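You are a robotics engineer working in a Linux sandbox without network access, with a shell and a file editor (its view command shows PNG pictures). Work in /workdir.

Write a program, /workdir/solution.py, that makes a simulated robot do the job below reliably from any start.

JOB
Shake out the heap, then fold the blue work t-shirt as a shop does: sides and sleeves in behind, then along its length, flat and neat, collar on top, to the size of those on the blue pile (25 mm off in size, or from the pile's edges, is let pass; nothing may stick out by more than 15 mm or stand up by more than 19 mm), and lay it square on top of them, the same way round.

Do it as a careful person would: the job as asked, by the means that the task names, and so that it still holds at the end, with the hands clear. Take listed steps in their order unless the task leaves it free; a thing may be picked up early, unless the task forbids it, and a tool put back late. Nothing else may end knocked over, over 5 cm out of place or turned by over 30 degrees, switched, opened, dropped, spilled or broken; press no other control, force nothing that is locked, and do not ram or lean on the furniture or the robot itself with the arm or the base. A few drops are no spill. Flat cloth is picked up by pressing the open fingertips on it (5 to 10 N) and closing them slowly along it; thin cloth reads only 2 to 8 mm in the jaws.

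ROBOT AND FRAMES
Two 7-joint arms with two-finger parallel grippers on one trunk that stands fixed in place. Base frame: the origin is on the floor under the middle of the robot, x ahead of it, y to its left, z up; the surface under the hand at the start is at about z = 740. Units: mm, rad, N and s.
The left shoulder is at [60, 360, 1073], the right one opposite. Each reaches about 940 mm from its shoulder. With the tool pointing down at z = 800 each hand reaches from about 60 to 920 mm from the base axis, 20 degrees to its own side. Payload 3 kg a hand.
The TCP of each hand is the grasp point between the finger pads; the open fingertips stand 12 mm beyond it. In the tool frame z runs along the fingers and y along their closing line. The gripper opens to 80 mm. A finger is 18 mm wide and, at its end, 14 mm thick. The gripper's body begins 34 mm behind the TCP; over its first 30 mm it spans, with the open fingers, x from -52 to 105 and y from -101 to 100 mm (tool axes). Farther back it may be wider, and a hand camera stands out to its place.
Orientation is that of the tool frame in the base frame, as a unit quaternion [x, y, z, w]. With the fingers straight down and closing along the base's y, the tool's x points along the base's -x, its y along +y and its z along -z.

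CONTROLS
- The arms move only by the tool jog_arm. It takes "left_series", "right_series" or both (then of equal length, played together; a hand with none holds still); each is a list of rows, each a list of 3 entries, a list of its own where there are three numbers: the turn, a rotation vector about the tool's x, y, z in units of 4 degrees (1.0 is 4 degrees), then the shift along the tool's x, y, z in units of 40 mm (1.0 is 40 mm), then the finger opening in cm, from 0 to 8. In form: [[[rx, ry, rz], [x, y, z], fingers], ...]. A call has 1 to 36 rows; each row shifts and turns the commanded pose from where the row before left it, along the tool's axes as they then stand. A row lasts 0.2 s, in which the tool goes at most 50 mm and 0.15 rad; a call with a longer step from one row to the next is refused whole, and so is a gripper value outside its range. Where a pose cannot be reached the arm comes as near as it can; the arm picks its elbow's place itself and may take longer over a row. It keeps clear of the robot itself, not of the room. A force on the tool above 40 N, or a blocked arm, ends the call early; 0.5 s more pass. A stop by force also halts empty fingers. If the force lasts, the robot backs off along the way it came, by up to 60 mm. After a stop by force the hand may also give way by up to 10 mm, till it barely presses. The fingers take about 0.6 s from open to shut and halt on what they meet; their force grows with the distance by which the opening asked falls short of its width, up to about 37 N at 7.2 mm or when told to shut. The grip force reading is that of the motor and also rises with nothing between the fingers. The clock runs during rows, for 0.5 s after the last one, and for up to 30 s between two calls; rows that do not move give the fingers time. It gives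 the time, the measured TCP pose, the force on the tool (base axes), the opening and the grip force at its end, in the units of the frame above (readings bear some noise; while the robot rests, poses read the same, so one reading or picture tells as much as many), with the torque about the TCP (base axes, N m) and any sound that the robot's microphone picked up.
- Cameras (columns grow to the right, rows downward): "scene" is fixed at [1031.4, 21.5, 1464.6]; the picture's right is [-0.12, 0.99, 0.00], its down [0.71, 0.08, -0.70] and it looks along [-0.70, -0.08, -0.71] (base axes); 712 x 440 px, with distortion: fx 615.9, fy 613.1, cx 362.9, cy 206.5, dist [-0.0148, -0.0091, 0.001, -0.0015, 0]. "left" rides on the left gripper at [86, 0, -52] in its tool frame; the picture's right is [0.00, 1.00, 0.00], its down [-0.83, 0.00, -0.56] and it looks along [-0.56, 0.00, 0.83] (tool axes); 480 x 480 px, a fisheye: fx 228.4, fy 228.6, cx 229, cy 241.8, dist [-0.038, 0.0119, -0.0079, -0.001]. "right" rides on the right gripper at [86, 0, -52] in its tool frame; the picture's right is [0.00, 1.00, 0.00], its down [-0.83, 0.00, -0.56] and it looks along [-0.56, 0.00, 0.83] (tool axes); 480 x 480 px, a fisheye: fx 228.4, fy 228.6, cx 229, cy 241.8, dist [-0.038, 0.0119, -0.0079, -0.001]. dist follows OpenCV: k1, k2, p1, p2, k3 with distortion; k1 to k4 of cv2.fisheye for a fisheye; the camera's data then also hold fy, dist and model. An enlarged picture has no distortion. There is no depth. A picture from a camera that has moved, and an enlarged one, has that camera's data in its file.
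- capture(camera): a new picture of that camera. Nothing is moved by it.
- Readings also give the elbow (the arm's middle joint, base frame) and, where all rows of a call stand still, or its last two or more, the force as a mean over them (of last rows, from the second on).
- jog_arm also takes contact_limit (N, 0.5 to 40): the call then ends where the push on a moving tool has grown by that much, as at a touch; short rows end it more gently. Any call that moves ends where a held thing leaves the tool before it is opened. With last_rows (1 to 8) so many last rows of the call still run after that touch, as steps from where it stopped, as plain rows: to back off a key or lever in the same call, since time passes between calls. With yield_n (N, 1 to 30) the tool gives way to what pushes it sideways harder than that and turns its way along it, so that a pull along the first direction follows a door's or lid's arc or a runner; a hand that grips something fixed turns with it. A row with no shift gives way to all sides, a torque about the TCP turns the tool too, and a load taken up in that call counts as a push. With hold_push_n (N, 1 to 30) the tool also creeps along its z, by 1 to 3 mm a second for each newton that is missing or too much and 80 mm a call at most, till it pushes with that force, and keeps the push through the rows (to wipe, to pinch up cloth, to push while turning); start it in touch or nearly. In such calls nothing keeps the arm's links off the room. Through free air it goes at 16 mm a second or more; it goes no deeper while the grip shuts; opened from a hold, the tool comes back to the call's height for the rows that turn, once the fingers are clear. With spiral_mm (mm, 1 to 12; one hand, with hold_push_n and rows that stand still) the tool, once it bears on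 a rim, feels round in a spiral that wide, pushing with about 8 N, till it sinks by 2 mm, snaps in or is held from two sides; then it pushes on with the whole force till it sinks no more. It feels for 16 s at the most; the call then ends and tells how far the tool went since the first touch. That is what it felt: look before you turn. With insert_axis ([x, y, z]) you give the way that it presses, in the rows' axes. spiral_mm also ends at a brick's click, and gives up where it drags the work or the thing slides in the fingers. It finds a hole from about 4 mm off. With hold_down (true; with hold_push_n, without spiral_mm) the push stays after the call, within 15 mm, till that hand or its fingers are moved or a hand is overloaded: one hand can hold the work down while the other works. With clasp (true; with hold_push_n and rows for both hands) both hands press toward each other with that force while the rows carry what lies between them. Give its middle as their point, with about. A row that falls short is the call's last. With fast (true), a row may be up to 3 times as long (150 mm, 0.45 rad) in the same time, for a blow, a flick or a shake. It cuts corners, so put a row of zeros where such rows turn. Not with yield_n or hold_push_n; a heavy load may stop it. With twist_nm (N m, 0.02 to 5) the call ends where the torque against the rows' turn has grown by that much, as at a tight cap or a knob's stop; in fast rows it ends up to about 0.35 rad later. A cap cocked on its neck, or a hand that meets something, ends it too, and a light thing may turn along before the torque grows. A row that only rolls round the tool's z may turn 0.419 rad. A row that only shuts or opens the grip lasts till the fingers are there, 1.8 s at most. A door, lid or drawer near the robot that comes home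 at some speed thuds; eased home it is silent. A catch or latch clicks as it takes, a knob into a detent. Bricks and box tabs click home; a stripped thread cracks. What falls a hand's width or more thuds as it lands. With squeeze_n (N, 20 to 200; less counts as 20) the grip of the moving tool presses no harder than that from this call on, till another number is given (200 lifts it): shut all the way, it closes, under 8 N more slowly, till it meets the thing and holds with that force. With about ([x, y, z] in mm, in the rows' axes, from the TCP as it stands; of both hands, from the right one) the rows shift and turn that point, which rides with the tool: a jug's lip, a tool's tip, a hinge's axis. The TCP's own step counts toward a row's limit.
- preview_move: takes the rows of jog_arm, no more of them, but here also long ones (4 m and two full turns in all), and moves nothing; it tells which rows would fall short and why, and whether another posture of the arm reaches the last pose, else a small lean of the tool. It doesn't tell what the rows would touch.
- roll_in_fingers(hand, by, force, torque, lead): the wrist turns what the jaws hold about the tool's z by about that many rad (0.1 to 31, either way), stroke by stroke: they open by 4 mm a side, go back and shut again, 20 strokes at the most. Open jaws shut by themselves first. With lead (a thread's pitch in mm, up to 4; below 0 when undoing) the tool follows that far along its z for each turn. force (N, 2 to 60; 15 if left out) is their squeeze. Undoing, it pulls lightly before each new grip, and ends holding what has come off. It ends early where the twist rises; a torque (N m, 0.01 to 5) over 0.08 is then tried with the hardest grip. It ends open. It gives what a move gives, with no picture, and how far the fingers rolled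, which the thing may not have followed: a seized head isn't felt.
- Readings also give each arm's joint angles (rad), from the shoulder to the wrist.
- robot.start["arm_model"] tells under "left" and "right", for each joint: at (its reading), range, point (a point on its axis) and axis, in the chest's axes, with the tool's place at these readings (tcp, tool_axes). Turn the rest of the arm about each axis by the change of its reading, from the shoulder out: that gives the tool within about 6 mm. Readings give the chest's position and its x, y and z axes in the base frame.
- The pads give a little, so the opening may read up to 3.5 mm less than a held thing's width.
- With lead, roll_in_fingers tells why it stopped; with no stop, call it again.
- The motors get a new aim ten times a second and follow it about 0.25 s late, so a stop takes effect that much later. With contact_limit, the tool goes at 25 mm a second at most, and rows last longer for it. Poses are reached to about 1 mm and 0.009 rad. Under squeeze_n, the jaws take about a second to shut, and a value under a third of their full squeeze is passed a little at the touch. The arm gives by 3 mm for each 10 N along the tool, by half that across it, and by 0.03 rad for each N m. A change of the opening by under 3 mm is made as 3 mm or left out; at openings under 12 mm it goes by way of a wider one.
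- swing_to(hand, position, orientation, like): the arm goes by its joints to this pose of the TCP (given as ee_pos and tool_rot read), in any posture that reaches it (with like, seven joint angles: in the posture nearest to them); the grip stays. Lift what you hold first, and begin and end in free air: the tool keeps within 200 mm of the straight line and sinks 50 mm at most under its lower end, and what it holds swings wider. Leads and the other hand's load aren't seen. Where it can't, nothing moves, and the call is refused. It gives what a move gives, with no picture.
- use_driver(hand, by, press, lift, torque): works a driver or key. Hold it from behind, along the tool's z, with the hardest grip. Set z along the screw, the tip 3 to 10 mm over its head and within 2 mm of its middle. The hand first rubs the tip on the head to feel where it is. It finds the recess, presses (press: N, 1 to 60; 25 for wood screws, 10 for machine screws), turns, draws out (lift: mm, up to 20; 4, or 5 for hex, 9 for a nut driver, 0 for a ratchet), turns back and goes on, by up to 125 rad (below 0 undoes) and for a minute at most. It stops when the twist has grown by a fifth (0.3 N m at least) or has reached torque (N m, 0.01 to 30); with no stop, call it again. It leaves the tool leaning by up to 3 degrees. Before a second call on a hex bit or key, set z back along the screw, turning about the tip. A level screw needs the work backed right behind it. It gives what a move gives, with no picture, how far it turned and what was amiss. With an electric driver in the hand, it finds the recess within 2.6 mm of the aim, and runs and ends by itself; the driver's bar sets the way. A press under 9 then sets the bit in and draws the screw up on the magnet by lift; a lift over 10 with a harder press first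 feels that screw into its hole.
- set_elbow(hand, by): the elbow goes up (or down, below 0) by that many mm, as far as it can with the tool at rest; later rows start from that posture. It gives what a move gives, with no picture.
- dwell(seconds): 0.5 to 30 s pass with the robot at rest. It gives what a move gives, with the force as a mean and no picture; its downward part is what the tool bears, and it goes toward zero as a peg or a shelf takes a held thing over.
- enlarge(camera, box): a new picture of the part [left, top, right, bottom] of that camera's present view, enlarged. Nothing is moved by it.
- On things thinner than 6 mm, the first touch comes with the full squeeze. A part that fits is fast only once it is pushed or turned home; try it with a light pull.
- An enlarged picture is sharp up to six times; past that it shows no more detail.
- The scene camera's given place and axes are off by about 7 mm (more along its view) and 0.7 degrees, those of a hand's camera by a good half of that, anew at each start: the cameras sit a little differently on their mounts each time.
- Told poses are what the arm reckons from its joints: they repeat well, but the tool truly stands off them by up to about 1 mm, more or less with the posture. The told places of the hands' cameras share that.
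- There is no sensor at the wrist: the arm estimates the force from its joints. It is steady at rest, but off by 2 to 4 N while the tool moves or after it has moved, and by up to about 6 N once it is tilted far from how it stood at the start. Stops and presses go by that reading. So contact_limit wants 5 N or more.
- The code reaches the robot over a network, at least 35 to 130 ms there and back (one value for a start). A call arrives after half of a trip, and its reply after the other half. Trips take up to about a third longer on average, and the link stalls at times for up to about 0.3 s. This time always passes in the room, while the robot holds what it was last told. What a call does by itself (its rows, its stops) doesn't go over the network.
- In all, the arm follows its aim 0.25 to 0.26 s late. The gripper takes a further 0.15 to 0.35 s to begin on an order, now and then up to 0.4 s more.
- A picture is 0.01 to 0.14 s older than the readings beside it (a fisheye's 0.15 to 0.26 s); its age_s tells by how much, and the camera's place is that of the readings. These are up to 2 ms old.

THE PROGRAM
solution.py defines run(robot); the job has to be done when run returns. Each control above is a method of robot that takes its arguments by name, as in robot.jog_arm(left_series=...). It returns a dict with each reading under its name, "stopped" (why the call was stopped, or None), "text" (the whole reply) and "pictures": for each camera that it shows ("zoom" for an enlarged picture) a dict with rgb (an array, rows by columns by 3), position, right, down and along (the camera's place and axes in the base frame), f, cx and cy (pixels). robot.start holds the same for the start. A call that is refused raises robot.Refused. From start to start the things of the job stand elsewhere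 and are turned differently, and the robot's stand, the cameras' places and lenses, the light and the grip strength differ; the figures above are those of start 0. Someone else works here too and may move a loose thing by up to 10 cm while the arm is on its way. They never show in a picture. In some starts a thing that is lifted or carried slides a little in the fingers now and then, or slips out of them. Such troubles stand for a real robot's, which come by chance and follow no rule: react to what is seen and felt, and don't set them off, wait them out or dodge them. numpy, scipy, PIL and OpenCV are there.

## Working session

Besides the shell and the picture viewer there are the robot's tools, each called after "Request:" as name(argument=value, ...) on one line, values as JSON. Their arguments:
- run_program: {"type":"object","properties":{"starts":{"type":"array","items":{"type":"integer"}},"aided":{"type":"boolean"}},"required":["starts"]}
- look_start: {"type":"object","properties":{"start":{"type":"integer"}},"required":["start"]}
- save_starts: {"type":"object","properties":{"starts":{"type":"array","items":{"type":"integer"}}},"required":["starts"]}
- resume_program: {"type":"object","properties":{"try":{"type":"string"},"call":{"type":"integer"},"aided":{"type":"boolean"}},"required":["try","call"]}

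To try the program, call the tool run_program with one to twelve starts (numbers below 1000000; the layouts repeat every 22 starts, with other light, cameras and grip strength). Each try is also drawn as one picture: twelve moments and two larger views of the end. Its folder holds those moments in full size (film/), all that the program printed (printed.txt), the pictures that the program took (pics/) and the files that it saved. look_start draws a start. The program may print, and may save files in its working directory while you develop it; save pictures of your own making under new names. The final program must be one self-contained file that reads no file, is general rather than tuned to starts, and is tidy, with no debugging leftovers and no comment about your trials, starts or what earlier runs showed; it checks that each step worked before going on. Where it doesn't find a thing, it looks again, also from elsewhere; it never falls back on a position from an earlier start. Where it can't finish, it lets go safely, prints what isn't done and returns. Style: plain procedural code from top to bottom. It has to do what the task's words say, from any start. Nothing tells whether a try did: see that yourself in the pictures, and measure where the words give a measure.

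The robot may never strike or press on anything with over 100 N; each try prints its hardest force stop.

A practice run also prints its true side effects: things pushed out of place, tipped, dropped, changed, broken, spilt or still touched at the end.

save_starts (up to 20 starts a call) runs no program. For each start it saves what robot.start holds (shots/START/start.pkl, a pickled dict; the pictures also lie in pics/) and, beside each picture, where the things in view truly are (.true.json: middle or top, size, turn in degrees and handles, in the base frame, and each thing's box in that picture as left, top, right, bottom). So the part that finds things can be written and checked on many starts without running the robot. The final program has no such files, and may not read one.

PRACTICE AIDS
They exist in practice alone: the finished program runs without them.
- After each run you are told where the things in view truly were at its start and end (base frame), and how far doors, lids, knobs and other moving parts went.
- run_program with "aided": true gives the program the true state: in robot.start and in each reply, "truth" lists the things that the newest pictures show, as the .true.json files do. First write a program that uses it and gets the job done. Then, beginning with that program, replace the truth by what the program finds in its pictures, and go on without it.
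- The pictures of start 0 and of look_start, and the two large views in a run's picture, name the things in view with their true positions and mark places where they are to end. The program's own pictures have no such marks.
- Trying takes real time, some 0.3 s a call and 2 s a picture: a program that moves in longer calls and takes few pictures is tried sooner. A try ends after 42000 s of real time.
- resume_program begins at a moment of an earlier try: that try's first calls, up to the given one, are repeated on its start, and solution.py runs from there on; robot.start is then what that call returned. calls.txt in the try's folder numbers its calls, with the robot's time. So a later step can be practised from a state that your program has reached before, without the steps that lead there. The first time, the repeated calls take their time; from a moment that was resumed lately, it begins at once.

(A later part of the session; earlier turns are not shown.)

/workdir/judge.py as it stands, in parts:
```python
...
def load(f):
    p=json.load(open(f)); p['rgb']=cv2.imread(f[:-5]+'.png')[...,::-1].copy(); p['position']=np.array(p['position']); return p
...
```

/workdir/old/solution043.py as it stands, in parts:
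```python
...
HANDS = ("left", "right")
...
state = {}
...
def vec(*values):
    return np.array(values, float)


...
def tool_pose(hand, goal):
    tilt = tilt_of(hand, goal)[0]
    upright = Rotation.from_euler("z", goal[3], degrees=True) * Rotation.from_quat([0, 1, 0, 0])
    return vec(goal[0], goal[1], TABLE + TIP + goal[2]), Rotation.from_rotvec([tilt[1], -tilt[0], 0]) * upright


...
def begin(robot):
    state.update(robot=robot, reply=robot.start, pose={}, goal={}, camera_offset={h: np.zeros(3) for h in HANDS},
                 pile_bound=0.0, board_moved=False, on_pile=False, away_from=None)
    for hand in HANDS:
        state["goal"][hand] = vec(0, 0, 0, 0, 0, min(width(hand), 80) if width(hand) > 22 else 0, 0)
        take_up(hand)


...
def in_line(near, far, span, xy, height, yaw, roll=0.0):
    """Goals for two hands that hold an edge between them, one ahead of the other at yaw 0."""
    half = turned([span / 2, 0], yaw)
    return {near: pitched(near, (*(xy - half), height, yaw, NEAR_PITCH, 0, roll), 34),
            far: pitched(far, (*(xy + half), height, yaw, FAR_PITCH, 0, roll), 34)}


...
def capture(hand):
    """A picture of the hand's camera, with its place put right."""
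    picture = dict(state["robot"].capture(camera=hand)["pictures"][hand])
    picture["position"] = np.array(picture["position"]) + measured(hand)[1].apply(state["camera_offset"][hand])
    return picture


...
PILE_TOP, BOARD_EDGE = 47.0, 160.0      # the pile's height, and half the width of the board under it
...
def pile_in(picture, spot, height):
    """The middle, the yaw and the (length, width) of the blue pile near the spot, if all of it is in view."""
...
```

```bash
cd /workdir && sed -n 560,1130p solution.py
```

```text
def within_grasp(points):
    """Which points lie on the table where the right hand can pinch."""
    x, y = np.moveaxis(points, -1, 0)
    return ((x > max(state["near"] + 15, 295)) & (y < state["left"] - 5) & (y > state["pile_left"] + 25)
            & (reach("right", points) < 830))


def find_end():
    """The end of the shirt that stands out most, or that was last laid free, and the way that it points."""
    middle = vec(state["near"] + 260, state["left"] - 190)
    for offset in ((0, 0), (0, -250), (150, 0), (-120, 100)):
        try:
            _, mask, _ = shirt_in(look(330, right=middle + offset - [20, 0])["right"], 8)
            break
        except Setback:
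            continue
    else:
        raise Setback("the shirt was not found")
    seen_from, middle = middle + offset, XY[mask].mean(0)
    if np.linalg.norm(middle - seen_from) > 90:
        _, mask, _ = shirt_in(look(330, right=np.minimum(middle - [10, 0], [640, 150]))["right"], 8)
    points = XY[mask].astype(float)
    require(within_grasp(points).any(), "the shirt is out of reach")
    scores = np.linalg.norm(points - (points.mean(0) if state["away_from"] is None else state["away_from"]), axis=1)
    end, outward = tip_of(points, scores - 1e4 * ~within_grasp(points))
    return end, outward


def take_end():
    """Pinches an end of the shirt with the right hand, once a close look shows that it is still there."""
    move(500, left=[(None, None, max(place("left")[2], 300)), (450, 480, 300, -60, 0, 80, 0)])
    for _ in range(2):
        end, outward = find_end()
        yaw = np.clip(near_angle(heading(-outward), 70), -60, 200)
        move(500, rest=1, **hover(60, 160, right=(end - 22 * outward, yaw, 0, 0)))
        _, mask, rim = shirt_in(capture("right"), 8)
        misses = np.linalg.norm(rim - end, axis=1)
        if misses.min() < 14 and mask[np.linalg.norm(XY - end + 22 * outward, axis=-1) < 6].all():
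            break
        end = rim[np.argmin(misses)]        # an end that stands up is nearer in than it looks from above
    state["away_from"] = None
    pinch(60, 16, 144, feel=7, right=(end - 22 * outward, yaw, 0, 0))


def hold_by_diagonal():
    """Shakes the shirt out from one end and takes the end that then hangs lowest in the left hand."""
    take_end()
    x, left = max(state["near"] + 170, 500), state["left"]
    y = min(left - 170, 40)
    rows = route(520, right=[(x, y - 50, 340, 20, 0), (x, y, 890, 40)])
    rows = route(700, 1, rows, right=[(x, y, 790), (x, y, 890)] * 2)
    carry(route(300, 2, rows, right=(x, left - 130, 790)))
    carry(route(300, 1, right=[(x, left - 150, 720), (x, left - 450, 560, 60), (x, left - 690, 470, 80)],
                left=[(None,), (None,), (x + 60, left - 110, 290, -60, -12)]))
    _, mask, _ = shirt_in(capture("left"), 5)
    points = XY[mask].astype(float)
    end, outward = tip_of(points, points[:, 1])
    require(end[1] > left - 315, "the shirt was not taken by an end")
    require(end[0] > state["near"] + 20 and end[1] < left, "the shirt's end did not come to lie on the table")
    pinch(50, 6, feel=4, left=(end - 20 * outward, np.clip(near_angle(heading(-outward), -90), -150, -30), 0, 0))


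def hold_by_side():
    """Drags the diagonal over the table, so that a shoulder lies flat, and moves the right hand to it.

    Gives whether the shoulder lay face up."""
    x, y = max(state["near"] + 60, 330) + 330, state["left"] + 10
    rows = route(450, 2, left=[(x - 80, place("left")[1] + 120, 290, -90, 0), (x, y, 550, -90, 25)],
                 right=[(x - 80, y - 680, 550, 80), (x, y - 645, 550, 90, 25)])
    carry(route(350, 0, rows, left=[(x, y, 470), (x - 300, y, 220, -90, 10), (x - 310, y - 30, 220)],
                right=[(x, y - 645, 470), (x - 300, y - 645, 220, 90, 10), (x - 330, y - 590, 60, 90, 0)]))
    let_go(55, 150, right=(0, 0))
    state["away_from"] = vec(-3000, y - 320)    # from here on the farthest tip is the one to begin anew with
    view, mask, rim = shirt_in(look(290, right=(x - 70, y - 370))["right"])
    fit, miss = fit_side(rim, -1, -48, 18)
    spot = on_table(fit, (-138, 615))
    require(miss < 10 and np.linalg.norm(fit[:2] - [x - 588, y - 68]) < 75 and within_grasp(spot),
            "no shoulder came to lie flat")
    pinch(50, 2, right=(spot, near_angle(fit[2] + 180, 120), 0, 0))
    return shows_print(view, mask)


def tauten():
    """Draws the hands apart until the cloth between them begins to pull."""
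    for _ in range(3):
        pull = (state["reply"]["right_force"][1] - state["reply"]["left_force"][1]) / 2
        if pull > 2.5:
            break
        carry(route(80, right=place("right") - [0, 15, 0]))
    return place("left")[1] - place("right")[1] - 5


def lay_sideways(span, yaw):
    """Hangs the shirt from its side, shakes it and drags it down onto the table toward the robot.

    A span of None is felt for; the yaw is that of the right hand. Gives the middle of the shirt."""
    end = max(state["near"] + 25, 320)
    far = min(end + 540, 885, state["near"] + 535)      # short of the shelf on the wall
    y = min(state["left"] - 45, (state["left"] + state["pile_left"] + 640) / 2)
    x = end + 240

    def both(x, height, spread):
        return {"left": (x, y, height, -90, 0), "right": (x, y - spread, height, yaw, 0)}

    if span is None:
        carry(through(450, 0, None, both(x, 400, 440), both(x, 600, 545)))
        span, rows = tauten(), None
    else:
        rows = through(350, 0, None, both(x + 30, 300, span), both(x, 600, span))
    rows = through(700, 1, rows, *[both(x, 510, span), both(x, 600, span)] * 2)
    rows = through(300, 1, rows, both(far - 60, 540, span), both(far, 515, span))
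    carry(through(250, 0, rows, both(far - 10, (far - end) / 1.12, span), both(end, 14 if yaw < 0 else 30, span)))
    let_go(left=(0, 20 if yaw < 0 else 0), right=(0, -25))
    return vec(end + 230, y - 310)


def hold_by_fold_line(rim):
    """Takes the shirt at both ends of the line on which its far side is to be folded."""
    fit, miss = fit_side(rim, -1, -90, 30)
    up = turned([1, 0], fit[2])
    out = turned(up, 90)
    line = state["breadth"] / 2 + 5
    shoulder = on_table(fit, (11 - line, np.interp(line - 11, *SIDE[:3].T) - 17))
    corner = corner_of(rim, out - up)
    edge = rim[(np.abs((rim - corner) @ out + HALF_BODY - line) < 12) & ((rim - corner) @ up < 120)]
    require(miss < 12 and len(edge) and np.linalg.norm(corner - on_table(fit, (-HALF_BODY, 0))) < 110,
            "the shirt did not come to lie open")
    hem = edge.mean(0) + 15 * up
    yaw = heading(shoulder - hem)
    require(550 < np.linalg.norm(shoulder - hem) < 645, "the shirt does not lie flat")
    pinch(50, 2, least=2.7, left=(hem, yaw, 0, 0), right=(shoulder, yaw, 0, 0))     # both front and back
    return max(np.linalg.norm(shoulder - hem), 608)


def spread_face_down():
    """From the heap to the shirt lying face down, collar to the right, with its near side folded in; gives its rim."""
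    hold_by_diagonal()
    face_up = hold_by_side()
    view, mask, rim = look_along(lay_sideways(None, 90))
    for _ in range(2 if face_up else 1):    # each laying turns the shirt over
        view, mask, rim = look_along(lay_sideways(hold_by_fold_line(rim), -90))
    require(not shows_print(view, mask), "the shirt lies face up")
    return rim


# ---------------------------------------------------------------- folding

def crease_of(rim):
    """The near edge of the shirt: a point on it, the way to the collar and the way across."""
    near = [rim[np.abs(rim[:, 1] - y) < 5] for y in np.arange(rim[:, 1].min() + 70, rim[:, 1].max() - 40, 10)]
    edge = [points[np.argmin(points[:, 0])] for points in near if (points[:, 0] < rim[:, 0].min() + 130).any()]
    require(len(edge) > max(10, 0.4 * len(near)), "the shirt's near edge is not in view")
    point, up = fit_line(np.array(edge))
    up = -up * np.sign(up[1])
    require(abs(heading(up) + 90) < 12, "the shirt lies askew")
    return point, up, turned(up, 90)


def fold_far_side(rim):
    """Folds the far side and its sleeve over the back of the shirt; gives the middle of the strip."""
    fit, miss = fit_side(rim, -1, -90, 30)
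    crease, up, out = crease_of(rim)
    breadth = state["breadth"]
    corner = corner_of(rim, out - up) + 14 * (up - out)
    sleeve = on_table(fit, (-338, 503))
    sleeve -= np.clip(reach("right", sleeve) - 770, 0, 40) * out
    require(miss < 12 and abs((corner - crease) @ out + 14 - HALF_BODY - breadth / 2) < 45,
            "the near side was not folded in straight")
    pinch(45, 2, left=(corner, heading(up), 0, 0), right=(sleeve, heading(-up), 0, 0))
    goals = {}
    for hand, spot, spare in (("left", corner, 30), ("right", sleeve, 45)):
        start = (spot - crease) @ out
        end = 2 * breadth - start + spare   # the fingers gather some cloth, and the fold takes some
        rise = (start - end) / 2
        goals[hand] = [(*(spot + share * (end - start) * out), height) for share, height in
                       ((0.2, 0.55 * rise), (0.5, 0.85 * rise), (0.8, 0.55 * rise + 8), (1, 18))]
    carry(route(220, **goals))
    let_go(24, left=-35 * out, right=-35 * out)
    state["away_from"] = None
    return vec(crease[0] + breadth / 2, (rim[:, 1].min() + rim[:, 1].max()) / 2)


def strip_frame(rim):
    """The frame of a folded strip, its rim as (along, across) in that frame, and its two sides from hem to collar."""
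    crease, up, out = crease_of(rim)
    along, across = (rim - crease) @ up, (rim - crease) @ out
    stations = np.linspace(along.min() + 30, along.max() - 65, 8)
    cuts = [across[np.abs(along - station) < 10] for station in stations]
    require(all(len(cut) for cut in cuts), "the shirt's sides are not in view")
    return (crease, up, out), along, across, np.array([(cut.min(), cut.max()) for cut in cuts])


def fold_length(middle, collar_y):
    """Draws the strip by its hem until the collar is at collar_y, and lays the hem over onto the shoulders."""
    _, _, rim = look_along(middle + [45, 0], 7)
    (crease, up, out), along, across, sides = strip_frame(rim)
    widths = np.ptp(sides, axis=1)
    length, breadth = state["pile_size"][0], state["breadth"]
    require(np.abs(widths - breadth).max() < 35 and abs(np.ptp(along) - LENGTH) < 40,
            "the sides were not folded in straight")
    spots, half = {}, max(widths[0] / 2 - 23, 107)
    for hand, offset, pitch in (("right", -half, NEAR_PITCH), ("left", half, FAR_PITCH)):
        side = sides[0].mean() + offset
        edge = along[np.abs(across - side) < 8].min()
        spots[hand] = (crease + side * out + (edge + 15) * up, heading(out), pitch, -6)
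    span = np.linalg.norm(spots["left"][0] - spots["right"][0])
    start = (spots["left"][0] + spots["right"][0]) / 2
    x = max((crease + along.max() * up + sides[-1].mean() * out)[0], state["near"] + breadth / 2)

    def both(xy, height, yaw=0.0, roll=0.0):
        return in_line("right", "left", span, xy, height, yaw, roll)

    untwist("left", hover(50, 200, left=spots["left"])["left"], -1.2)       # out of the right arm's way
    untwist("right", state["goal"]["right"])
    pinch(50, 5, **spots)
    limit = SHOULDER["right"][1] + np.sqrt(800 ** 2 - (x - span / 2 - SHOULDER["right"][0]) ** 2)
    y = min(collar_y + 440, limit)
    height = 330 + collar_y + 440 - y
    carry(through(250, 1, None, both(start, 40, heading(out)), both((start + [x, y]) / 2, 0.6 * height),
                  both(vec(x, y), height)))
    for _ in range(3):
        _, _, rim = shirt_in(capture("right"), 8)
        short = collar_y - rim[:, 1].min()
        if short < 8 or height > 440:
            break
        step = min(short, limit - y)
        y, height = y + step, min(height + short - step, 450)
        carry(through(200, 1, None, both(vec(x, y), height)))
    top = collar_y - short
    carry(through(250, 1, None, both(vec(x, top + length + 10), 270), both(vec(x, top + 230), 190)))
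    _, _, rim = shirt_in(capture("right"), 3)
    tip = rim[:, 1].min()
    side = rim[(np.abs(rim[:, 1] - tip - 125) < 50) & (rim[:, 0] < x - 70), 0]
    require(len(side) > 20 and abs(tip - top) < 50, "the shoulders were not found")
    x = np.median(side) + widths[-3:].mean() / 2
    neck = min(rim[np.abs(rim[:, 0] - x) < 15, 1].min(), tip + 30)
    end, back = vec(x, neck + 66), vec(0, 1)
    carry(through(160, 0, None, both(end + 70 * back, 120, 0, 5), both(end + 15 * back, 55, -1, 10),
                  both(end, 24, -2, 13)))
    let_go(30, left=-45 * back, right=-45 * back)
    move(500, left=place("left") + [0, 60, 80], right=place("right") + [30, -130, 60])
    return end + 80 * back


def measure_packet(middle):
    """The spots on the shoulders of the folded shirt, the yaw across it and the y of its collar."""
    move(500, right=(560, -480, 300, 0, 0, 80, 0))
    _, _, rim = shirt_in(look(300, left=middle)["left"], 14)
    (crease, up, out), along, across, sides = strip_frame(rim)
    size = vec(np.ptp(along), np.median(np.ptp(sides, axis=1)))
    droop = np.clip(rim[:, 1].min() + state["pile_size"][0] - state["left"], 0, 35)     # over the table's end
    require((np.abs(size - state["pile_size"]) < [32 + droop, 28]).all(), "the folded shirt has the wrong size")
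    spots, slope = {}, np.polyfit(np.linspace(0, size[0] - 95, len(sides)), sides.mean(1), 1)[0]
    for hand, offset in (("left", -107), ("right", 107)):
        side = np.median(sides.mean(1)) + 0.45 * size[0] * slope + offset
        spots[hand] = crease + side * out + (along[np.abs(across - side) < 6].max() - 32) * up
    return spots, heading(out - slope * up), rim[:, 1].min()


# ---------------------------------------------------------------- onto the pile

def laying_reach(centre, yaw):
    """How far the left hand has to reach to lay the shirt on a pile that stands so."""
    return reach("left", centre + turned([125, 110], yaw))


def pile_station(collar_y):
    """The middle and yaw that bring the pile beside a folded shirt with its collar there.

    A pushed board slides square to its edge, so it can go along an arc and come back the same way."""
    home, home_yaw, breadth = state["pile"], state["pile_yaw"], state["pile_size"][1]
    options = []
    for bend in range(-12, 23, 2):
        centre = home
        for _ in range(3):
            corners = vec(0, breadth) + max(state["near"], 300) - centre[0]
            y = collar_y - breadth / 2 - 75 - np.max(corners * np.tan(np.radians(home_yaw + bend)))
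            centre = vec(home[0] - (y - home[1]) * np.tan(np.radians(home_yaw + bend / 2)), y)
        nearest = min((centre + turned([-175, side], home_yaw + bend))[0] for side in (-110, 110))
        cost = laying_reach(centre, home_yaw + bend) + 3 * max(300 - nearest, 0) + abs(bend)
        options.append((cost, centre, home_yaw + bend))
    return min(options, key=lambda option: option[0])[1:]


def collar_station():
    """Where the folded shirt's collar has to lie for the left hand to reach over the pile beside it."""
    last = min(state["left"] + 60 - state["pile_size"][0], -70)
    return next((y for y in np.arange(-180, last, 5) if laying_reach(*pile_station(y)) < 815), last)


def find_board(height):
    """The middle and yaw of the pile as it stands now."""
    centre, yaw, _ = find_pile(state["pile"], height)
    yaw -= state.get("shirt_skew", 0)
    state.update(pile=centre, pile_yaw=yaw)
    mark_pile(centre, yaw)
    return centre, yaw


def push_board(goal, side, pitch, height):
    """Pushes the board by its left (side 1) or right (side -1) edge along an arc; gives the pile's middle and yaw."""
    centre, yaw = find_board(height)
    for _ in range(4):
        distance = side * (centre - goal) @ turned([0, 1], yaw)
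        if distance < 12:
            break
        bend = np.clip(2 * (heading(side * (centre - goal)) - 90 - yaw), -distance / 11, distance / 11)
        distance /= np.cos(np.radians(bend / 2))
        path = []
        for share, gap in [(0, 30)] + [(share, 4) for share in np.linspace(0, 1, 7)] + [(1, 35)]:
            middle = centre - turned([0, side * share * distance], yaw + share * bend / 2)
            edge = [(-along, side * (BOARD_EDGE + gap)) for along in range(0, 121, 5)]
            spots = middle + turned(edge, yaw + share * bend)
            spot = spots[np.argmin(np.maximum(reach("right", spots), 772))]
            path.append((*spot, 3.7, yaw + share * bend - 90 * side, pitch, 80, 0))
        above = (*path[0][:2], height + 110, *path[0][3:])
        untwist("right", above, max(side, 0))
        move(500, right=above)
        with suppress(Setback):     # the next look tells how far the board went
            move(200, right=(None, None, 18))
            play(route(100, right=path[0]), contact_limit=20)
            state["pile"] = goal
            for step in path[1:]:
                take_up("right")    # keeps the fingertips level with the thin board
                play(route(80 if step is path[1] else 130, right=step))
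        move(300, right=(None, None, height + 130))
        centre, yaw = find_board(height)
    require(np.linalg.norm(centre - goal) < (40 if side > 0 else 60), "the board did not go where it was pushed")
    return centre, yaw


def take_shoulders(middle):
    """Lifts the folded shirt by its shoulders together with the hem.

    Gives where it was taken, the span, the yaw, and by how much the line of the hands runs askew to the shirt."""
    for roll in (10, 6, 4):     # the less roll, the sooner the finger over the hem bears on it
        spots, yaw, _ = measure_packet(middle)
        move(500, left=(420, 200, 300, 0, 0, 80, 0))
        pinch(78, 7, 110, left=(spots["left"], yaw, NEAR_PITCH, roll), right=(spots["right"], yaw, FAR_PITCH, roll))
        start, span = (spots["left"] + spots["right"]) / 2, np.linalg.norm(spots["left"] - spots["right"])
        back = turned([0, 1], yaw)
        play(through(200, 1, None, in_line("left", "right", span, start + 20 * back, 100, yaw)))
        if min(width(hand) for hand in HANDS) > 5.3:    # a shoulder alone is thinner
            return start, span, yaw, np.clip(heading(spots["right"] - spots["left"]) - yaw, -4, 4)
        play(through(150, 0, None, in_line("left", "right", span, start - 5 * back, 16, yaw, 11)))
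        let_go(40, left=-30 * back, right=-30 * back)
    raise Setback("the fingers did not catch both halves of the shirt")


def lay_on_pile(start, span, yaw, skew, centre, pile_yaw):
    """Turns the front of the held shirt to the robot and lays it away over the pile."""
    across = pile_yaw - 90 - 0.85 * skew
    back, up = turned([0, 1], yaw), turned([0, 1], across)

    def both(xy, height, yaw, roll=0.0):
        return in_line("left", "right", span, xy, height, yaw, roll)

    state["on_pile"] = True
    hang = LENGTH / 2 - 71      # less the collar and the part that the fingers have gathered
    end = centre + turned([state["pile_size"][0] / 2 - 60, 2], pile_yaw)
    fold = end - (hang + 34) * up
    clear = hang + PILE_TOP + 45
    carry(through(200, 1, None, both(start + 80 * back, 230, yaw - 10), both(start + 120 * back, clear, yaw - 35),
                  both((start + fold) / 2 + [0, 40], clear, across + 15), both(fold - 15 * up, clear, across)))
    carry(through(120, 0, None, both(fold - 15 * up, PILE_TOP + hang + 20, across),
                  both(fold + 0.33 * hang * up, PILE_TOP + 0.92 * hang, across),
                  both(fold + 0.66 * hang * up, PILE_TOP + 0.66 * hang, across),
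                  both(end - 45 * up, PILE_TOP + 105, across, -5),
                  both(end - 12 * up, PILE_TOP + 45, across, -10), both(end, PILE_TOP + 14, across, -15)))
    let_go(30, 120, left=45 * up, right=45 * up)
    move(500, left=(480, 250, 330, 0, 0, 80, 0))


# ---------------------------------------------------------------- smoothing and checking

ON_PILE = CELL * np.moveaxis(np.mgrid[115:-116:-1, 100:-101:-1], 0, -1)     # (along, across) from the pile's middle
INNER = (np.abs(ON_PILE - [9, 0]) < [147, 122]).all(-1)
FLANKS = (np.abs(np.abs(ON_PILE) - [0, 88]) < [120, 22]).all(-1)


def agreement(pictures, points):
    """How well the grain of the cloth matches between the pictures at these points; -1 where one shows no cloth."""
    grains, empty = [], False
    for picture in pictures:
        rgb, seen = sample(picture, points)
        light = np.log(rgb.sum(2, dtype=np.float32) + 20)
        grain = cv2.GaussianBlur(light, (0, 0), 0.8) - cv2.GaussianBlur(light, (0, 0), 3, sigmaY=0.8)
        grain = np.clip(grain, -0.05, 0.05) * cv2.erode(seen.astype(np.uint8), np.ones((15, 15)))
        grains.append(grain / (np.sqrt(cv2.GaussianBlur(grain ** 2, (0, 0), 4)) + 0.002))
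        empty = empty | seen & ~rgb.any(2)
    count = np.count_nonzero(grains, 0)
    pairs = np.sum(grains, 0) ** 2 - np.sum(np.square(grains), 0)
    return np.where(empty, -1, cv2.GaussianBlur(pairs / np.maximum(count * (count - 1), 6), (0, 0), 6))


def scan_pile(centre, yaw):
    """The heights of the pile's top, the cells of its outline and those of its print, from six close views."""
    pictures = []
    for offset in ((-75, 95), (-60, 10), (-85, -100), (70, -85), (85, -20), (60, 90)):
        picture = look(250, right=centre + turned(offset, yaw))["right"]
        cloth = tidy(ndimage.binary_closing(blueness(picture["rgb"]) > 0.2, iterations=6), 5)
        pictures.append(dict(picture, rgb=picture["rgb"] * cloth[..., None]))
    xy, levels = centre + turned(ON_PILE, yaw), PILE_TOP + np.arange(-24, 74, 2.0)
    scores = np.array([agreement(pictures, at_height(xy, level)) for level in levels])
    heights = ndimage.grey_opening(ndimage.median_filter(levels[np.argmax(scores, 0)], 11), 9)
    outline = largest(scores[np.searchsorted(levels, np.median(heights[INNER]) - 8)] > -1)
    views, seen = map(np.array, zip(*(sample(picture, np.dstack([xy, TABLE + heights])) for picture in pictures)))
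    red = views[..., 0].sum(0) / np.maximum(seen.sum(0), 1)
    printed = (red > 1.6 * np.median(red[INNER]) + 12) & (np.abs(ON_PILE) < [100, 118]).all(-1)
    return heights, outline, printed


def print_line(printed, across):
    """How far along the pile the line of the print runs, so far out from the middle."""
    points = ON_PILE[printed]
    require(len(points) * CELL ** 2 > 500, "the topmost shirt does not lie face up")
    return np.polyval(np.polyfit(points[:, 1], points[:, 0], 1), across)


def tug(spot, distance, yaw):
    """Strokes the cloth at the spot on the pile toward the collar."""
    move(500, right=[(*spot, PILE_TOP + 80, yaw, 0, 14, 0), (None, None, PILE_TOP + 35)])
    move(90, right=(None, None, PILE_TOP + 16))
    press(["right"], 5, [14] * 5, [measured("right")[1].inv().apply([*turned([distance / 5, 0], yaw), 0])] * 5)
    move(200, right=(None, None, PILE_TOP + 80))


def pat(centre, yaw, heights, collar, strokes):
    """Pats the shirt down where it stands highest, and brushes the collar outward at so far from its middle."""
    left_over, spots = np.where(INNER, heights, 0), []
    while left_over.max() > 20 and len(spots) < 14:
        spot = np.clip(ON_PILE.reshape(-1, 2)[np.argmax(left_over)], [-150, -95], [130, 95])
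        spots.append((spot, max(9, 0.5 * left_over.max() - 7), 0))
        left_over[(np.abs(ON_PILE - spot) < [36, 62]).all(-1)] = 0
    spots = sorted(spots, key=lambda s: heading(s[0]) % 360) + [(vec(collar - 35, side), 19, 45) for side in strokes]
    high, rows = PILE_TOP + heights[INNER].max() + 22, None
    move(500, right=(*(centre + turned(spots[0][0], yaw)), high + 30, yaw, 0, 30, 0))
    for spot, low, brush in spots:
        rows = route(220, 0, rows, right=(*(centre + turned(spot, yaw)), high))
        rows = route(130, 1, rows, right=[(None, None, PILE_TOP + low),
                                          (*(centre + turned(spot + [brush, 0], yaw)), PILE_TOP + low - 0.27 * brush)])
        rows = route(160, 0, rows, right=(None, None, high))
    with suppress(Setback):     # a lump that does not give shows in the next scan
        play(rows)
    move(300, right=(None, None, high + 60))


def smooth_out(centre, yaw, bare):
    """Draws the shoulders out and pats the shirt flat, then compares it with the scan of the bare pile."""
    base, sides = np.median(bare[0][INNER]) + 6, vec(-100, 100)
    for rounds in range(5):
        heights, outline, printed = scan_pile(centre, yaw)
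        top, shorts = heights[INNER].max() - base, print_line(bare[2], sides) - print_line(printed, sides)
        require(top < 66, "the shirt is bunched up")
        if rounds == 4 or rounds > 1 and top < 25 + 3 * rounds and shorts.max() < 14:
            break
        for side, short in zip(sides, shorts):
            if short > 14 and rounds < 3:
                spot = centre + turned([print_line(printed, side) + 100, side], yaw)
                tug(spot, min(0.7 * short - 4 + 6 * rounds, 45), yaw)
        strokes = (-98, -22, 54, 98) if rounds % 2 else (-76, 0, 76)
        pat(centre, yaw, heights - base, print_line(printed, 0) + 160, strokes)
    shirt, pile = ON_PILE[outline], ON_PILE[bare[1]]
    require(heights[INNER].max() - np.median(heights[INNER]) < 19, "the shirt does not lie flat on the pile")
    require(np.percentile(heights[FLANKS], 10) > np.median(heights[INNER]) - 9, "the shirt's lower half has slipped")
    require(np.abs([shirt.min(0) - pile.min(0), shirt.max(0) - pile.max(0), shorts]).max() < 25,
            "the shirt does not lie square on the pile")


# ---------------------------------------------------------------- the job

def trail(hand):
    """Lifts the shirt with one hand and trails it down over the table, so that its ends lie free."""
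    left = state["left"] - 125
    right = left if state["board_moved"] else max(state["left"] - 580, state["pile_left"] + 140)
    near, far = max(state["near"] + 130, 420), state["near"] + 380
    if hand == "right":
        start, end = vec(near, min(left, 40)), vec(far, right)
    else:
        start, end = vec(near, max(right, -250)), vec(far, max(min(left, 40), right))
    carry(route(350, **{hand: [(None, None, max(place(hand)[2], 450)), (*start, 700, 0, 0, 0, 0),
                               (*(0.7 * start + 0.3 * end), 0.68 * np.linalg.norm(end - start)), (*end, 35)]}))
    state.update(away_from=end if hand == "right" else start, on_pile=False)    # the left hand holds a true end


def put_down():
    """Lays down whatever the hands hold, lets go and draws them clear."""
    for hand in HANDS:
        take_up(hand)
    with suppress(Setback):
        for hand, other in (HANDS, HANDS[::-1]):
            if holds(hand) and place(hand)[2] > 120:
                let_go(60, 10, **{other: (0, 0)})
                park(other)
                trail(hand)
    with suppress(Setback):
        let_go(60, 60, left=(0, 0), right=(0, 0))
    for hand in sorted(HANDS, key=lambda h: place(h)[0]):
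        with suppress(Setback):
            park(hand)


def return_board():
    """Pushes the board back to where it stood."""
    if state["board_moved"]:
        height = PILE_TOP + 20 * state["on_pile"]
        if state["on_pile"] and "shirt_skew" not in state:      # the board is now seen by the new shirt on it
            state["shirt_skew"] = np.clip(find_pile(state["pile"], height)[1] - state["pile_yaw"], -8, 8)
        push_board(state["home"], 1, 9, height)
        state.update(board_moved=False, pile_bound=0.0)


def clear_pile():
    """Takes the shirt from on or beside the pile and lays it well clear of the board."""
    if state["on_pile"]:
        centre, yaw = state["pile"], state["pile_yaw"]
        heights = scan_pile(centre, yaw)[0] - np.median(state["bare"][0][INNER])
        heights[(np.abs(ON_PILE) > [100, 85]).any(-1)] = 0
        if heights.max() > 12:
            spot = centre + turned(ON_PILE.reshape(-1, 2)[np.argmax(heights)], yaw)
            pinch(70, PILE_TOP + heights.max() / 2, 150, feel=7, right=(spot, yaw, 0, 0))
    if not holds("right"):
        take_end()
    trail("right")
    put_down()


def fold_onto_pile():
    """Does the whole job once, from the shirt as it lies."""
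    if state["board_moved"]:
        clear_pile()
        return_board()
    middle = fold_length(fold_far_side(spread_face_down()), collar_station())
    collar_y = measure_packet(middle)[2]
    state["pile_bound"] = collar_y - 15
    move(500, left=(480, 300, 330, 0, 0, 80, 0))
    state.setdefault("home", find_board(PILE_TOP)[0])
    state["board_moved"] = True
    centre, pile_yaw = push_board(pile_station(min(collar_y, -60))[0], -1, 4, PILE_TOP)
    state["bare"] = scan_pile(centre, pile_yaw)
    lay_on_pile(*take_shoulders(middle), centre, pile_yaw)
    smooth_out(centre, pile_yaw, state["bare"])


def keep_trying(step, tries, until=np.inf):
    """Repeats a step until it works, within so many tries and that time; gives what went wrong last, if anything."""
    for _ in range(tries):
        try:
            step()
            return None
        except (Setback, ValueError, IndexError, cv2.error) as setback:
            problem = str(setback)
            print("Setback:", problem)
            put_down()
        if state["reply"]["time"] > until:
            break
    return problem


def run(robot):
    begin(robot)
    problem = keep_trying(survey, 3) or keep_trying(fold_onto_pile, 40, 2400)
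    if problem:
        print("Not done: the shirt does not lie neatly folded on the pile;", problem)
    problem = keep_trying(return_board, 3)
    if problem:
        print("Not done: the pile's board is not back in its place;", problem)
    for hand in HANDS:
        with suppress(Setback):
            park(hand)
```

```bash
cd /workdir && wc -l runs/043_start79/calls.txt && awk '{print substr($0,1,200)}' runs/043_start79/calls.txt | sed -n 88,150p; ls runs/043_start79/film runs/043_start79/pics | head -150
```

```text
355 runs/043_start79/calls.txt
88 207.4 s capture
89 208.6 s jog_arm
90 208.6 s capture
91 211.4 s jog_arm
92 213.7 s jog_arm
93 214.8 s jog_arm
94 215.8 s jog_arm
95 216.9 s jog_arm
96 218.2 s jog_arm
97 219.3 s jog_arm
98 220.5 s jog_arm
99 221.4 s jog_arm
100 222.6 s jog_arm
101 223.5 s jog_arm
102 224.8 s jog_arm
103 227.0 s jog_arm
104 227.0 s capture
105 228.4 s jog_arm
106 228.5 s capture
107 229.7 s jog_arm
108 229.7 s capture
109 231.1 s jog_arm
110 231.2 s capture
111 232.5 s jog_arm
112 232.6 s capture
113 233.8 s jog_arm
114 233.8 s capture
115 235.3 s jog_arm
116 235.4 s capture
117 237.5 s jog_arm
118 239.6 s jog_arm
119 239.6 s capture
120 241.4 s jog_arm
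121 244.3 s jog_arm
122 250.0 s jog_arm
123 251.3 s jog_arm
124 256.5 s jog_arm
125 257.5 s jog_arm
126 259.5 s jog_arm
127 260.6 s jog_arm
128 262.8 s jog_arm
129 267.9 s jog_arm
130 274.1 s jog_arm
131 275.8 s jog_arm
132 277.4 s jog_arm
133 280.6 s jog_arm
134 282.9 s jog_arm
135 285.5 s jog_arm
136 285.5 s capture
137 286.9 s jog_arm
138 286.9 s capture
139 290.4 s jog_arm
140 290.5 s capture
141 292.1 s jog_arm
142 301.0 s jog_arm
143 308.0 s jog_arm
144 310.1 s jog_arm
145 311.8 s jog_arm
146 313.7 s jog_arm
147 317.2 s jog_arm
148 319.7 s jog_arm
149 319.9 s capture
150 324.3 s swing_to
runs/043_start79/film:
00_0s.png
01_31s.png
02_64s.png
03_102s.png
04_141s.png
05_185s.png
06_230s.png
07_290s.png
08_360s.png
09_478s.png
10_595s.png
11_730s.png

runs/043_start79/pics:
000_left.json
000_left.png
000_right.json
000_right.png
000_scene.json
000_scene.png
002_left.json
002_left.png
003_right.json
003_right.png
005_right.json
005_right.png
006_left.json
006_left.png
009_right.json
009_right.png
010_left.json
010_left.png
012_right.json
012_right.png
016_right.json
016_right.png
018_right.json
018_right.png
025_left.json
025_left.png
035_right.json
035_right.png
050_left.json
050_left.png
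051_right.json
051_right.png
062_left.json
062_left.png
063_right.json
063_right.png
072_left.json
072_left.png
073_right.json
073_right.png
083_left.json
083_left.png
084_right.json
084_right.png
091_right.json
091_right.png
093_right.json
093_right.png
095_right.json
095_right.png
097_right.json
097_right.png
106_left.json
106_left.png
111_right.json
111_right.png
113_right.json
113_right.png
128_right.json
128_right.png
130_right.json
130_right.png
133_right.json
133_right.png
135_right.json
135_right.png
137_right.json
137_right.png
139_right.json
139_right.png
141_right.json
141_right.png
144_left.json
144_left.png
164_right.json
164_right.png
166_right.json
166_right.png
169_right.json
169_right.png
179_right.json
179_right.png
197_right.json
197_right.png
200_right.json
200_right.png
202_right.json
202_right.png
208_left.json
208_left.png
216_right.json
216_right.png
228_left.json
228_left.png
229_right.json
229_right.png
239_left.json
239_left.png
240_right.json
240_right.png
248_left.json
248_left.png
249_right.json
249_right.png
256_left.json
256_left.png
257_right.json
257_right.png
265_right.json
265_right.png
267_right.json
267_right.png
269_right.json
269_right.png
271_right.json
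271_right.png
279_left.json
279_left.png
283_right.json
283_right.png
285_right.json
285_right.png
299_right.json
299_right.png
301_right.json
301_right.png
304_right.json
304_right.png
306_right.json
306_right.png
308_right.json
308_right.png
310_right.json
310_right.png
312_right.json
```

```bash
cd /workdir && ls; ls shots | head -50; python3 - <<'E'
import pickle,glob,numpy as np
for f in sorted(glob.glob('shots/*/start.pkl'),key=lambda f:int(f.split('/')[1])):
    s=pickle.load(open(f,'rb'))
    print(f.split('/')[1],np.round(s['pictures']['scene']['position']),np.round(s['pictures']['scene']['along'],2))
E
```

```text
__pycache__
a.png
build.sh
crop.py
dry.py
e1.py
ed.py
exp.py
exp009.py
exp011.py
exp019.py
exp024.py
exp026.py
exp029.py
exp038.py
fake.py
fin.py
final.py
geo.py
grid.py
hm.py
judge.py
kin.py
lg.py
lib0.py
lint.py
m.png
m1.png
m2.png
mk1.sh
mkexp.py
montage.py
old
pics
pv.py
raw.py
runs
shots
sm.sh
sm2.sh
solution.py
src
start0
t1.py
t10.py
t11.py
t12.py
t13.py
t14.py
t15.py
t16.py
t17.py
t18.py
t19.py
t2.py
t20.py
t21.py
t22.py
t23.py
t24.py
t25.py
t3.py
t4.py
t5.py
t6.py
t7.py
t8.py
t9.py
tri.py
xh.py
0
1
10
11
12
13
14
15
16
17
18
19
2
20
21
22
23
3
4
44
45
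5
6
7
8
9
0 [1031.   22. 1465.] [-0.7  -0.08 -0.71]
1 [ 224.  550. 1465.] [ 0.26 -0.73 -0.64]
2 [ 997.  185. 1463.] [-0.65 -0.3  -0.7 ]
3 [ 131. -534. 1358.] [ 0.5   0.73 -0.47]
4 [ 897. -163. 1566.] [-0.57  0.09 -0.82]
5 [ 854.   30. 1553.] [-0.63  0.03 -0.78]
6 [ 721. -280. 1534.] [-0.35  0.45 -0.82]
7 [1009.   17. 1514.] [-0.68 -0.04 -0.73]
8 [ 956.  468. 1443.] [-0.59 -0.47 -0.66]
9 [ 191.  634. 1393.] [ 0.42 -0.76 -0.49]
10 [ 310. -605. 1408.] [ 0.32  0.79 -0.53]
11 [ 851.  185. 1601.] [-0.47 -0.37 -0.8 ]
12 [ 212. -565. 1384.] [ 0.41  0.75 -0.51]
13 [ 360. -495. 1415.] [ 0.06  0.78 -0.62]
14 [ 375. -511. 1388.] [ 0.05  0.83 -0.56]
15 [ 365. -690. 1399.] [ 0.18  0.85 -0.5 ]
16 [1022.  412. 1327.] [-0.69 -0.5  -0.53]
17 [ 914.  165. 1607.] [-0.55 -0.29 -0.78]
18 [ 364. -564. 1418.] [ 0.11  0.79 -0.6 ]
19 [ 183. -609. 1356.] [ 0.36  0.8  -0.49]
20 [ 304.  660. 1445.] [ 0.22 -0.73 -0.64]
21 [ 174.  612. 1371.] [ 0.5  -0.72 -0.48]
22 [ 768. -445. 1492.] [-0.36  0.59 -0.72]
23 [ 196.  532. 1472.] [ 0.3  -0.7  -0.64]
44 [ 866.  344. 1473.] [-0.49 -0.48 -0.72]
45 [ 873.  -26. 1575.] [-0.56  0.24 -0.79]
```

```bash
cd /workdir && cmp solution.py old/solution043.py && python3 -c "
import json;print(json.load(open('runs/043_start79/pics/000_scene.json'))['position'])" && cat > solution.py <<'E'
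def run(robot):
    print(robot.start["text"])
    for cam in ("scene", "left", "right"):
        robot.capture(camera=cam)
E
```

```text
[372.5, -543.0, 1352.1]
```

Request:
resume_program(try="043_start79", call=124, aided=true)

```text
start 79: the program ran to its end; ended at 257 s after 3 calls; force stops 0; side effects: tee board was pushed out of place; tee shirt is still touched; picture: runs/044_start79/film.png
truly, at the start (base frame, mm): blue work t-shirt middle [493.0, 9.0, 784.0], its own corners (two of the hem, then the upper outer ends) [[479.0, 103.0, 744.0], [513.0, -1.0, 742.0], [360.0, 81.0, 752.0], [549.0, 81.0, 741.0]], the middle of its top edge [468.0, -104.0, 744.0], 12% lying open
truly, at the end (base frame, mm): blue work t-shirt middle [248.0, -390.0, 965.0], its own corners (two of the hem, then the upper outer ends) [[235.0, -335.0, 1125.0], [234.0, -447.0, 1110.0], [258.0, -349.0, 1016.0], [240.0, -439.0, 965.0]], the middle of its top edge [218.0, -388.0, 1107.0], 7% lying open; folded blue t-shirt middle [449.0, -385.0, 777.0], turned -88.0 degrees; folded blue t-shirt middle [467.0, -380.0, 757.0], turned -91.0 degrees; shirt board middle [456.0, -381.0, 744.0], turned -89.0 degrees
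time: 256.5
left_ee_pos: [237.5, -282.8, 1112.4]
left_tool_rot: [0.693, 0.717, -0.048, 0.052]
left_force: [1.4, -0.5, -2.6]
left_ft_torque: [0.0, -0.01, 0.12]
left_grip_width: 6.5
left_grip_force: 28.5
left_joint angles: [0.396, 0.476, 1.091, 1.637, -0.445, 1.155, 0.028]
left_elbow: [197.0, 222.9, 1336.1]
right_ee_pos: [244.3, -495.8, 1110.3]
right_tool_rot: [0.691, 0.715, 0.074, -0.076]
right_force: [1.4, -0.3, -0.5]
right_ft_torque: [0.08, 0.27, 0.25]
right_grip_width: 8.3
right_grip_force: 29.3
right_joint angles: [-0.471, -1.03, -0.223, 2.752, -0.017, 1.531, 0.963]
right_elbow: [-153.1, -272.0, 1305.0]
left joints allow a turn about the tool's z of: [4.014, -2.094]
right joints allow a turn about the tool's z of: [1.047, -5.585]
chest position: [0.0, -0.2, 1073.0]
chest axes: [[1.0, -0.0002, -0.0001], [0.0002, 1.0, 0.0002], [0.0001, -0.0002, 1.0]]
```

Request:
resume_program(try="043_start79", call=125, aided=true)

```text
start 79: the program ran to its end; ended at 258 s after 3 calls; force stops 0; side effects: tee board was pushed out of place; tee shirt is still touched; picture: runs/045_start79/film.png
truly, at the start (base frame, mm): blue work t-shirt middle [493.0, 9.0, 784.0], its own corners (two of the hem, then the upper outer ends) [[479.0, 103.0, 744.0], [513.0, -1.0, 742.0], [360.0, 81.0, 752.0], [549.0, 81.0, 741.0]], the middle of its top edge [468.0, -104.0, 744.0], 12% lying open
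truly, at the end (base frame, mm): blue work t-shirt middle [248.0, -390.0, 943.0], its own corners (two of the hem, then the upper outer ends) [[237.0, -334.0, 1104.0], [235.0, -447.0, 1087.0], [259.0, -349.0, 994.0], [241.0, -437.0, 943.0]], the middle of its top edge [221.0, -388.0, 1085.0], 6% lying open; folded blue t-shirt middle [449.0, -385.0, 777.0], turned -88.0 degrees; folded blue t-shirt middle [467.0, -380.0, 757.0], turned -91.0 degrees; shirt board middle [456.0, -381.0, 744.0], turned -89.0 degrees
time: 257.5
left_ee_pos: [239.4, -281.9, 1090.9]
left_tool_rot: [0.695, 0.715, -0.049, 0.053]
left_force: [0.9, -0.2, -2.3]
left_ft_torque: [-0.07, 0.07, 0.28]
left_grip_width: 6.5
left_grip_force: 28.5
left_joint angles: [0.396, 0.489, 1.075, 1.676, -0.459, 1.108, 0.03]
left_elbow: [201.0, 221.9, 1334.1]
left hand out of reach, approached as far as the arm can: row 2 (row 2: the arm would meet the other arm; short by 4.0 mm and 0.0 rad)
right_ee_pos: [245.8, -496.1, 1088.1]
right_tool_rot: [0.693, 0.713, 0.074, -0.075]
right_force: [1.5, 0.7, -0.6]
right_ft_torque: [-0.03, 0.3, 0.28]
right_grip_width: 8.3
right_grip_force: 29.3
right_joint angles: [-0.478, -1.026, -0.23, 2.808, -0.023, 1.47, 0.958]
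right_elbow: [-152.1, -271.0, 1306.0]
left joints allow a turn about the tool's z of: [4.014, -2.094]
right joints allow a turn about the tool's z of: [0.0, -5.411]
chest position: [-0.1, 0.1, 1073.0]
chest axes: [[1.0, 0.0, 0.0], [0.0, 1.0, -0.0001], [0.0, 0.0001, 1.0]]
```

```bash
cd /workdir && cp old/solution043.py solution.py
```

```text
(no output)
```

```bash
cd /workdir && cat > t26.py <<'E'
import glob,json,re
exec(open('old/solution043.py').read())
def load(f):
    p=json.load(open(f)); p['rgb']=cv2.imread(f[:-5]+'.png')[...,::-1].copy(); p['position']=np.array(p['position']); return p
state['pile_bound']=0
seen={}
for d in sorted(glob.glob('runs/0[2-4]*_start*')):
    s=int(d.split('start')[1]); f=d+'/pics/003_right.json'
    try: p=load(f)
    except Exception: continue
    r=pile_in(p,(450,-720),PILE_TOP)
    if r: seen[s]=r
rows=sorted(seen.items(),key=lambda kv:kv[1][0][0])
for s,(c,y,z) in rows: print(s,s%22,np.round(c),round(y,1))
E
python3 t26.py | head -40
python3 - <<'E'
s=open('/workdir/old/solution043.py').read()
s+='''

def run(robot):
    begin(robot)
    def preview(goals):
        series = {}
        for h in HANDS:
            p, o = tool_pose(h, goals[h]); back = state["pose"][h][1].inv()
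            series[h + "_series"] = [[((back * o).as_rotvec(degrees=True) / 4).tolist(), (back.apply(p - state["pose"][h][0]) / 40).tolist(), 0.0]]
        return robot.preview_move(**series)["text"].replace("\\n", " | ")[:230]
    for y in (-330, -390, -430):
        for roll in (0, -10, -20):
            for x in (243, 220, 200):
                print(y, roll, x, preview(in_line("left", "right", 214, vec(x, y), 335, -91, roll)))
'''
open('/workdir/solution.py','w').write(s)
E
```

```text
80 14 [ 455. -654.] 4.3
35 13 [ 455. -703.] 5.9
85 19 [ 456. -836.] -5.2
36 14 [ 458. -657.] 4.2
14 14 [ 459. -661.] 3.6
41 19 [ 459. -837.] -5.5
5 5 [ 460. -666.] 1.5
19 19 [ 460. -832.] -5.3
49 5 [ 463. -662.] 2.0
18 18 [ 464. -767.] -4.6
39 17 [ 466. -730.] -4.5
27 5 [ 466. -662.] 1.8
17 17 [ 468. -729.] -4.0
13 13 [ 469. -699.] 6.8
67 1 [ 469. -773.] -4.2
79 13 [ 470. -707.] 6.5
1 1 [ 472. -772.] -4.5
40 18 [ 478. -766.] -5.0
25 3 [ 499. -732.] -2.0
3 3 [ 502. -732.] -1.8
47 3 [ 505. -724.] -2.1
59 15 [ 510. -846.] -0.6
20 20 [ 510. -683.] 9.6
42 20 [ 512. -682.] 9.5
37 15 [ 513. -839.] -0.4
77 11 [ 515. -783.] 3.3
15 15 [ 515. -841.] -0.1
64 20 [ 516. -681.] 9.3
11 11 [ 518. -787.] 3.0
33 11 [ 522. -785.] 3.2
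28 6 [ 538. -790.] 0.8
72 6 [ 541. -785.] 1.1
26 4 [ 542. -859.] 0.3
48 4 [ 546. -859.] 0.0
4 4 [ 547. -854.] 0.3
75 9 [ 548. -732.] 2.2
6 6 [ 548. -782.] 0.6
31 9 [ 549. -737.] 2.1
7 7 [ 550. -695.] -1.4
9 9 [ 551. -743.] 2.2
```

Request:
resume_program(try="043_start79", call=124, aided=true)

```text
start 79: the program ran to its end; ended at 258 s after 27 calls; force stops 0; side effects: tee board was pushed out of place; tee shirt is still touched; picture: runs/046_start79/film.png
truly, at the start (base frame, mm): blue work t-shirt middle [493.0, 9.0, 784.0], its own corners (two of the hem, then the upper outer ends) [[479.0, 103.0, 744.0], [513.0, -1.0, 742.0], [360.0, 81.0, 752.0], [549.0, 81.0, 741.0]], the middle of its top edge [468.0, -104.0, 744.0], 12% lying open
truly, at the end (base frame, mm): blue work t-shirt middle [245.0, -391.0, 965.0], its own corners (two of the hem, then the upper outer ends) [[235.0, -335.0, 1126.0], [234.0, -447.0, 1110.0], [257.0, -349.0, 1015.0], [238.0, -439.0, 966.0]], the middle of its top edge [218.0, -388.0, 1107.0], 6% lying open; folded blue t-shirt middle [449.0, -385.0, 777.0], turned -88.0 degrees; folded blue t-shirt middle [467.0, -380.0, 757.0], turned -91.0 degrees; shirt board middle [456.0, -381.0, 744.0], turned -89.0 degrees
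 reach
-330 0 220 every row is in reach
-330 0 200 left hand would fall short: row 1 (row 1: the arm would meet the other arm; short by 40.0 mm and 0.017 rad; no clear posture reaches the last pose from here; it does with the tool turned by [0.0, 0.262, -0.035] rad about the base 
-330 -10 243 every row is in reach
-330 -10 220 every row is in reach
-330 -10 200 every row is in reach
-330 -20 243 every row is in reach
-330 -20 220 every row is in reach
-330 -20 200 every row is in reach
-390 0 243 every row is in reach
-390 0 220 left hand would fall short: row 1 (row 1: the arm would meet the other arm; short by 16.0 mm and 0.035 rad; no clear posture reaches the last pose from here; it does with the tool turned by [0.0, 0.262, -0.035] rad about the base 
-390 0 200 left hand would fall short: row 1 (row 1: the arm would meet the other arm; short by 30.0 mm and 0.035 rad; no clear posture reaches the last pose from here; it does with the tool turned by [0.017, 0.524, -0.07] rad about the base
-390 -10 243 every row is in reach
-390 -10 220 every row is in reach
-390 -10 200 left hand would fall short: row 1 (row 1: the arm would meet the other arm; short by 12.0 mm and 0.052 rad; no clear posture reaches the last pose from here; it does with the tool turned by [0.0, 0.262, -0.035] rad about the base 
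-390 -20 243 every row is in reach
-390 -20 220 every row is in reach
-390 -20 200 every row is in reach
-430 0 243 every row is in reach
-430 0 220 left hand would fall short: row 1 (row 1: the arm would meet the other arm; short by 31.0 mm and 0.017 rad; no clear posture reaches the last pose from here; it does with the tool turned by [0.0, 0.262, -0.035] rad about the base 
-430 0 200 left hand would fall short: row 1 (row 1: the arm would meet the other arm; short by 43.0 mm and 0.035 rad; no clear posture reaches the last pose from here; it does with the tool turned by [0.017, 0.524, -0.07] rad about the base
-430 -10 243 every row is in reach
-430 -10 220 left hand would fall short: row 1 (row 1: the arm would meet the other arm; short by 15.0 mm and 0.052 rad; another posture of the arm reaches the last pose)
-430 -10 200 left hand would fall short: row 1 (row 1: the arm would meet the other arm; short by 37.0 mm and 0.105 rad; no clear posture reaches the last pose from here; it does with the tool turned by [0.0, 0.262, -0.035] rad about the base 
-430 -20 243 every row is in reach
-430 -20 220 every row is in reach
-430 -20 200 every row is in reach
```

```bash
cd /workdir && cp old/solution043.py solution.py && cat runs/046_start79/printed.txt
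```

```text
-330 0 243 every row is in reach
-330 0 220 every row is in reach
-330 0 200 left hand would fall short: row 1 (row 1: the arm would meet the other arm; short by 40.0 mm and 0.017 rad; no clear posture reaches the last pose from here; it does with the tool turned by [0.0, 0.262, -0.035] rad about the base 
-330 -10 243 every row is in reach
-330 -10 220 every row is in reach
-330 -10 200 every row is in reach
-330 -20 243 every row is in reach
-330 -20 220 every row is in reach
-330 -20 200 every row is in reach
-390 0 243 every row is in reach
-390 0 220 left hand would fall short: row 1 (row 1: the arm would meet the other arm; short by 16.0 mm and 0.035 rad; no clear posture reaches the last pose from here; it does with the tool turned by [0.0, 0.262, -0.035] rad about the base 
-390 0 200 left hand would fall short: row 1 (row 1: the arm would meet the other arm; short by 30.0 mm and 0.035 rad; no clear posture reaches the last pose from here; it does with the tool turned by [0.017, 0.524, -0.07] rad about the base
-390 -10 243 every row is in reach
-390 -10 220 every row is in reach
-390 -10 200 left hand would fall short: row 1 (row 1: the arm would meet the other arm; short by 12.0 mm and 0.052 rad; no clear posture reaches the last pose from here; it does with the tool turned by [0.0, 0.262, -0.035] rad about the base 
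-390 -20 243 every row is in reach
-390 -20 220 every row is in reach
-390 -20 200 every row is in reach
-430 0 243 every row is in reach
-430 0 220 left hand would fall short: row 1 (row 1: the arm would meet the other arm; short by 31.0 mm and 0.017 rad; no clear posture reaches the last pose from here; it does with the tool turned by [0.0, 0.262, -0.035] rad about the base 
-430 0 200 left hand would fall short: row 1 (row 1: the arm would meet the other arm; short by 43.0 mm and 0.035 rad; no clear posture reaches the last pose from here; it does with the tool turned by [0.017, 0.524, -0.07] rad about the base
-430 -10 243 every row is in reach
-430 -10 220 left hand would fall short: row 1 (row 1: the arm would meet the other arm; short by 15.0 mm and 0.052 rad; another posture of the arm reaches the last pose)
-430 -10 200 left hand would fall short: row 1 (row 1: the arm would meet the other arm; short by 37.0 mm and 0.105 rad; no clear posture reaches the last pose from here; it does with the tool turned by [0.0, 0.262, -0.035] rad about the base 
-430 -20 243 every row is in reach
-430 -20 220 every row is in reach
-430 -20 200 every row is in reach
```

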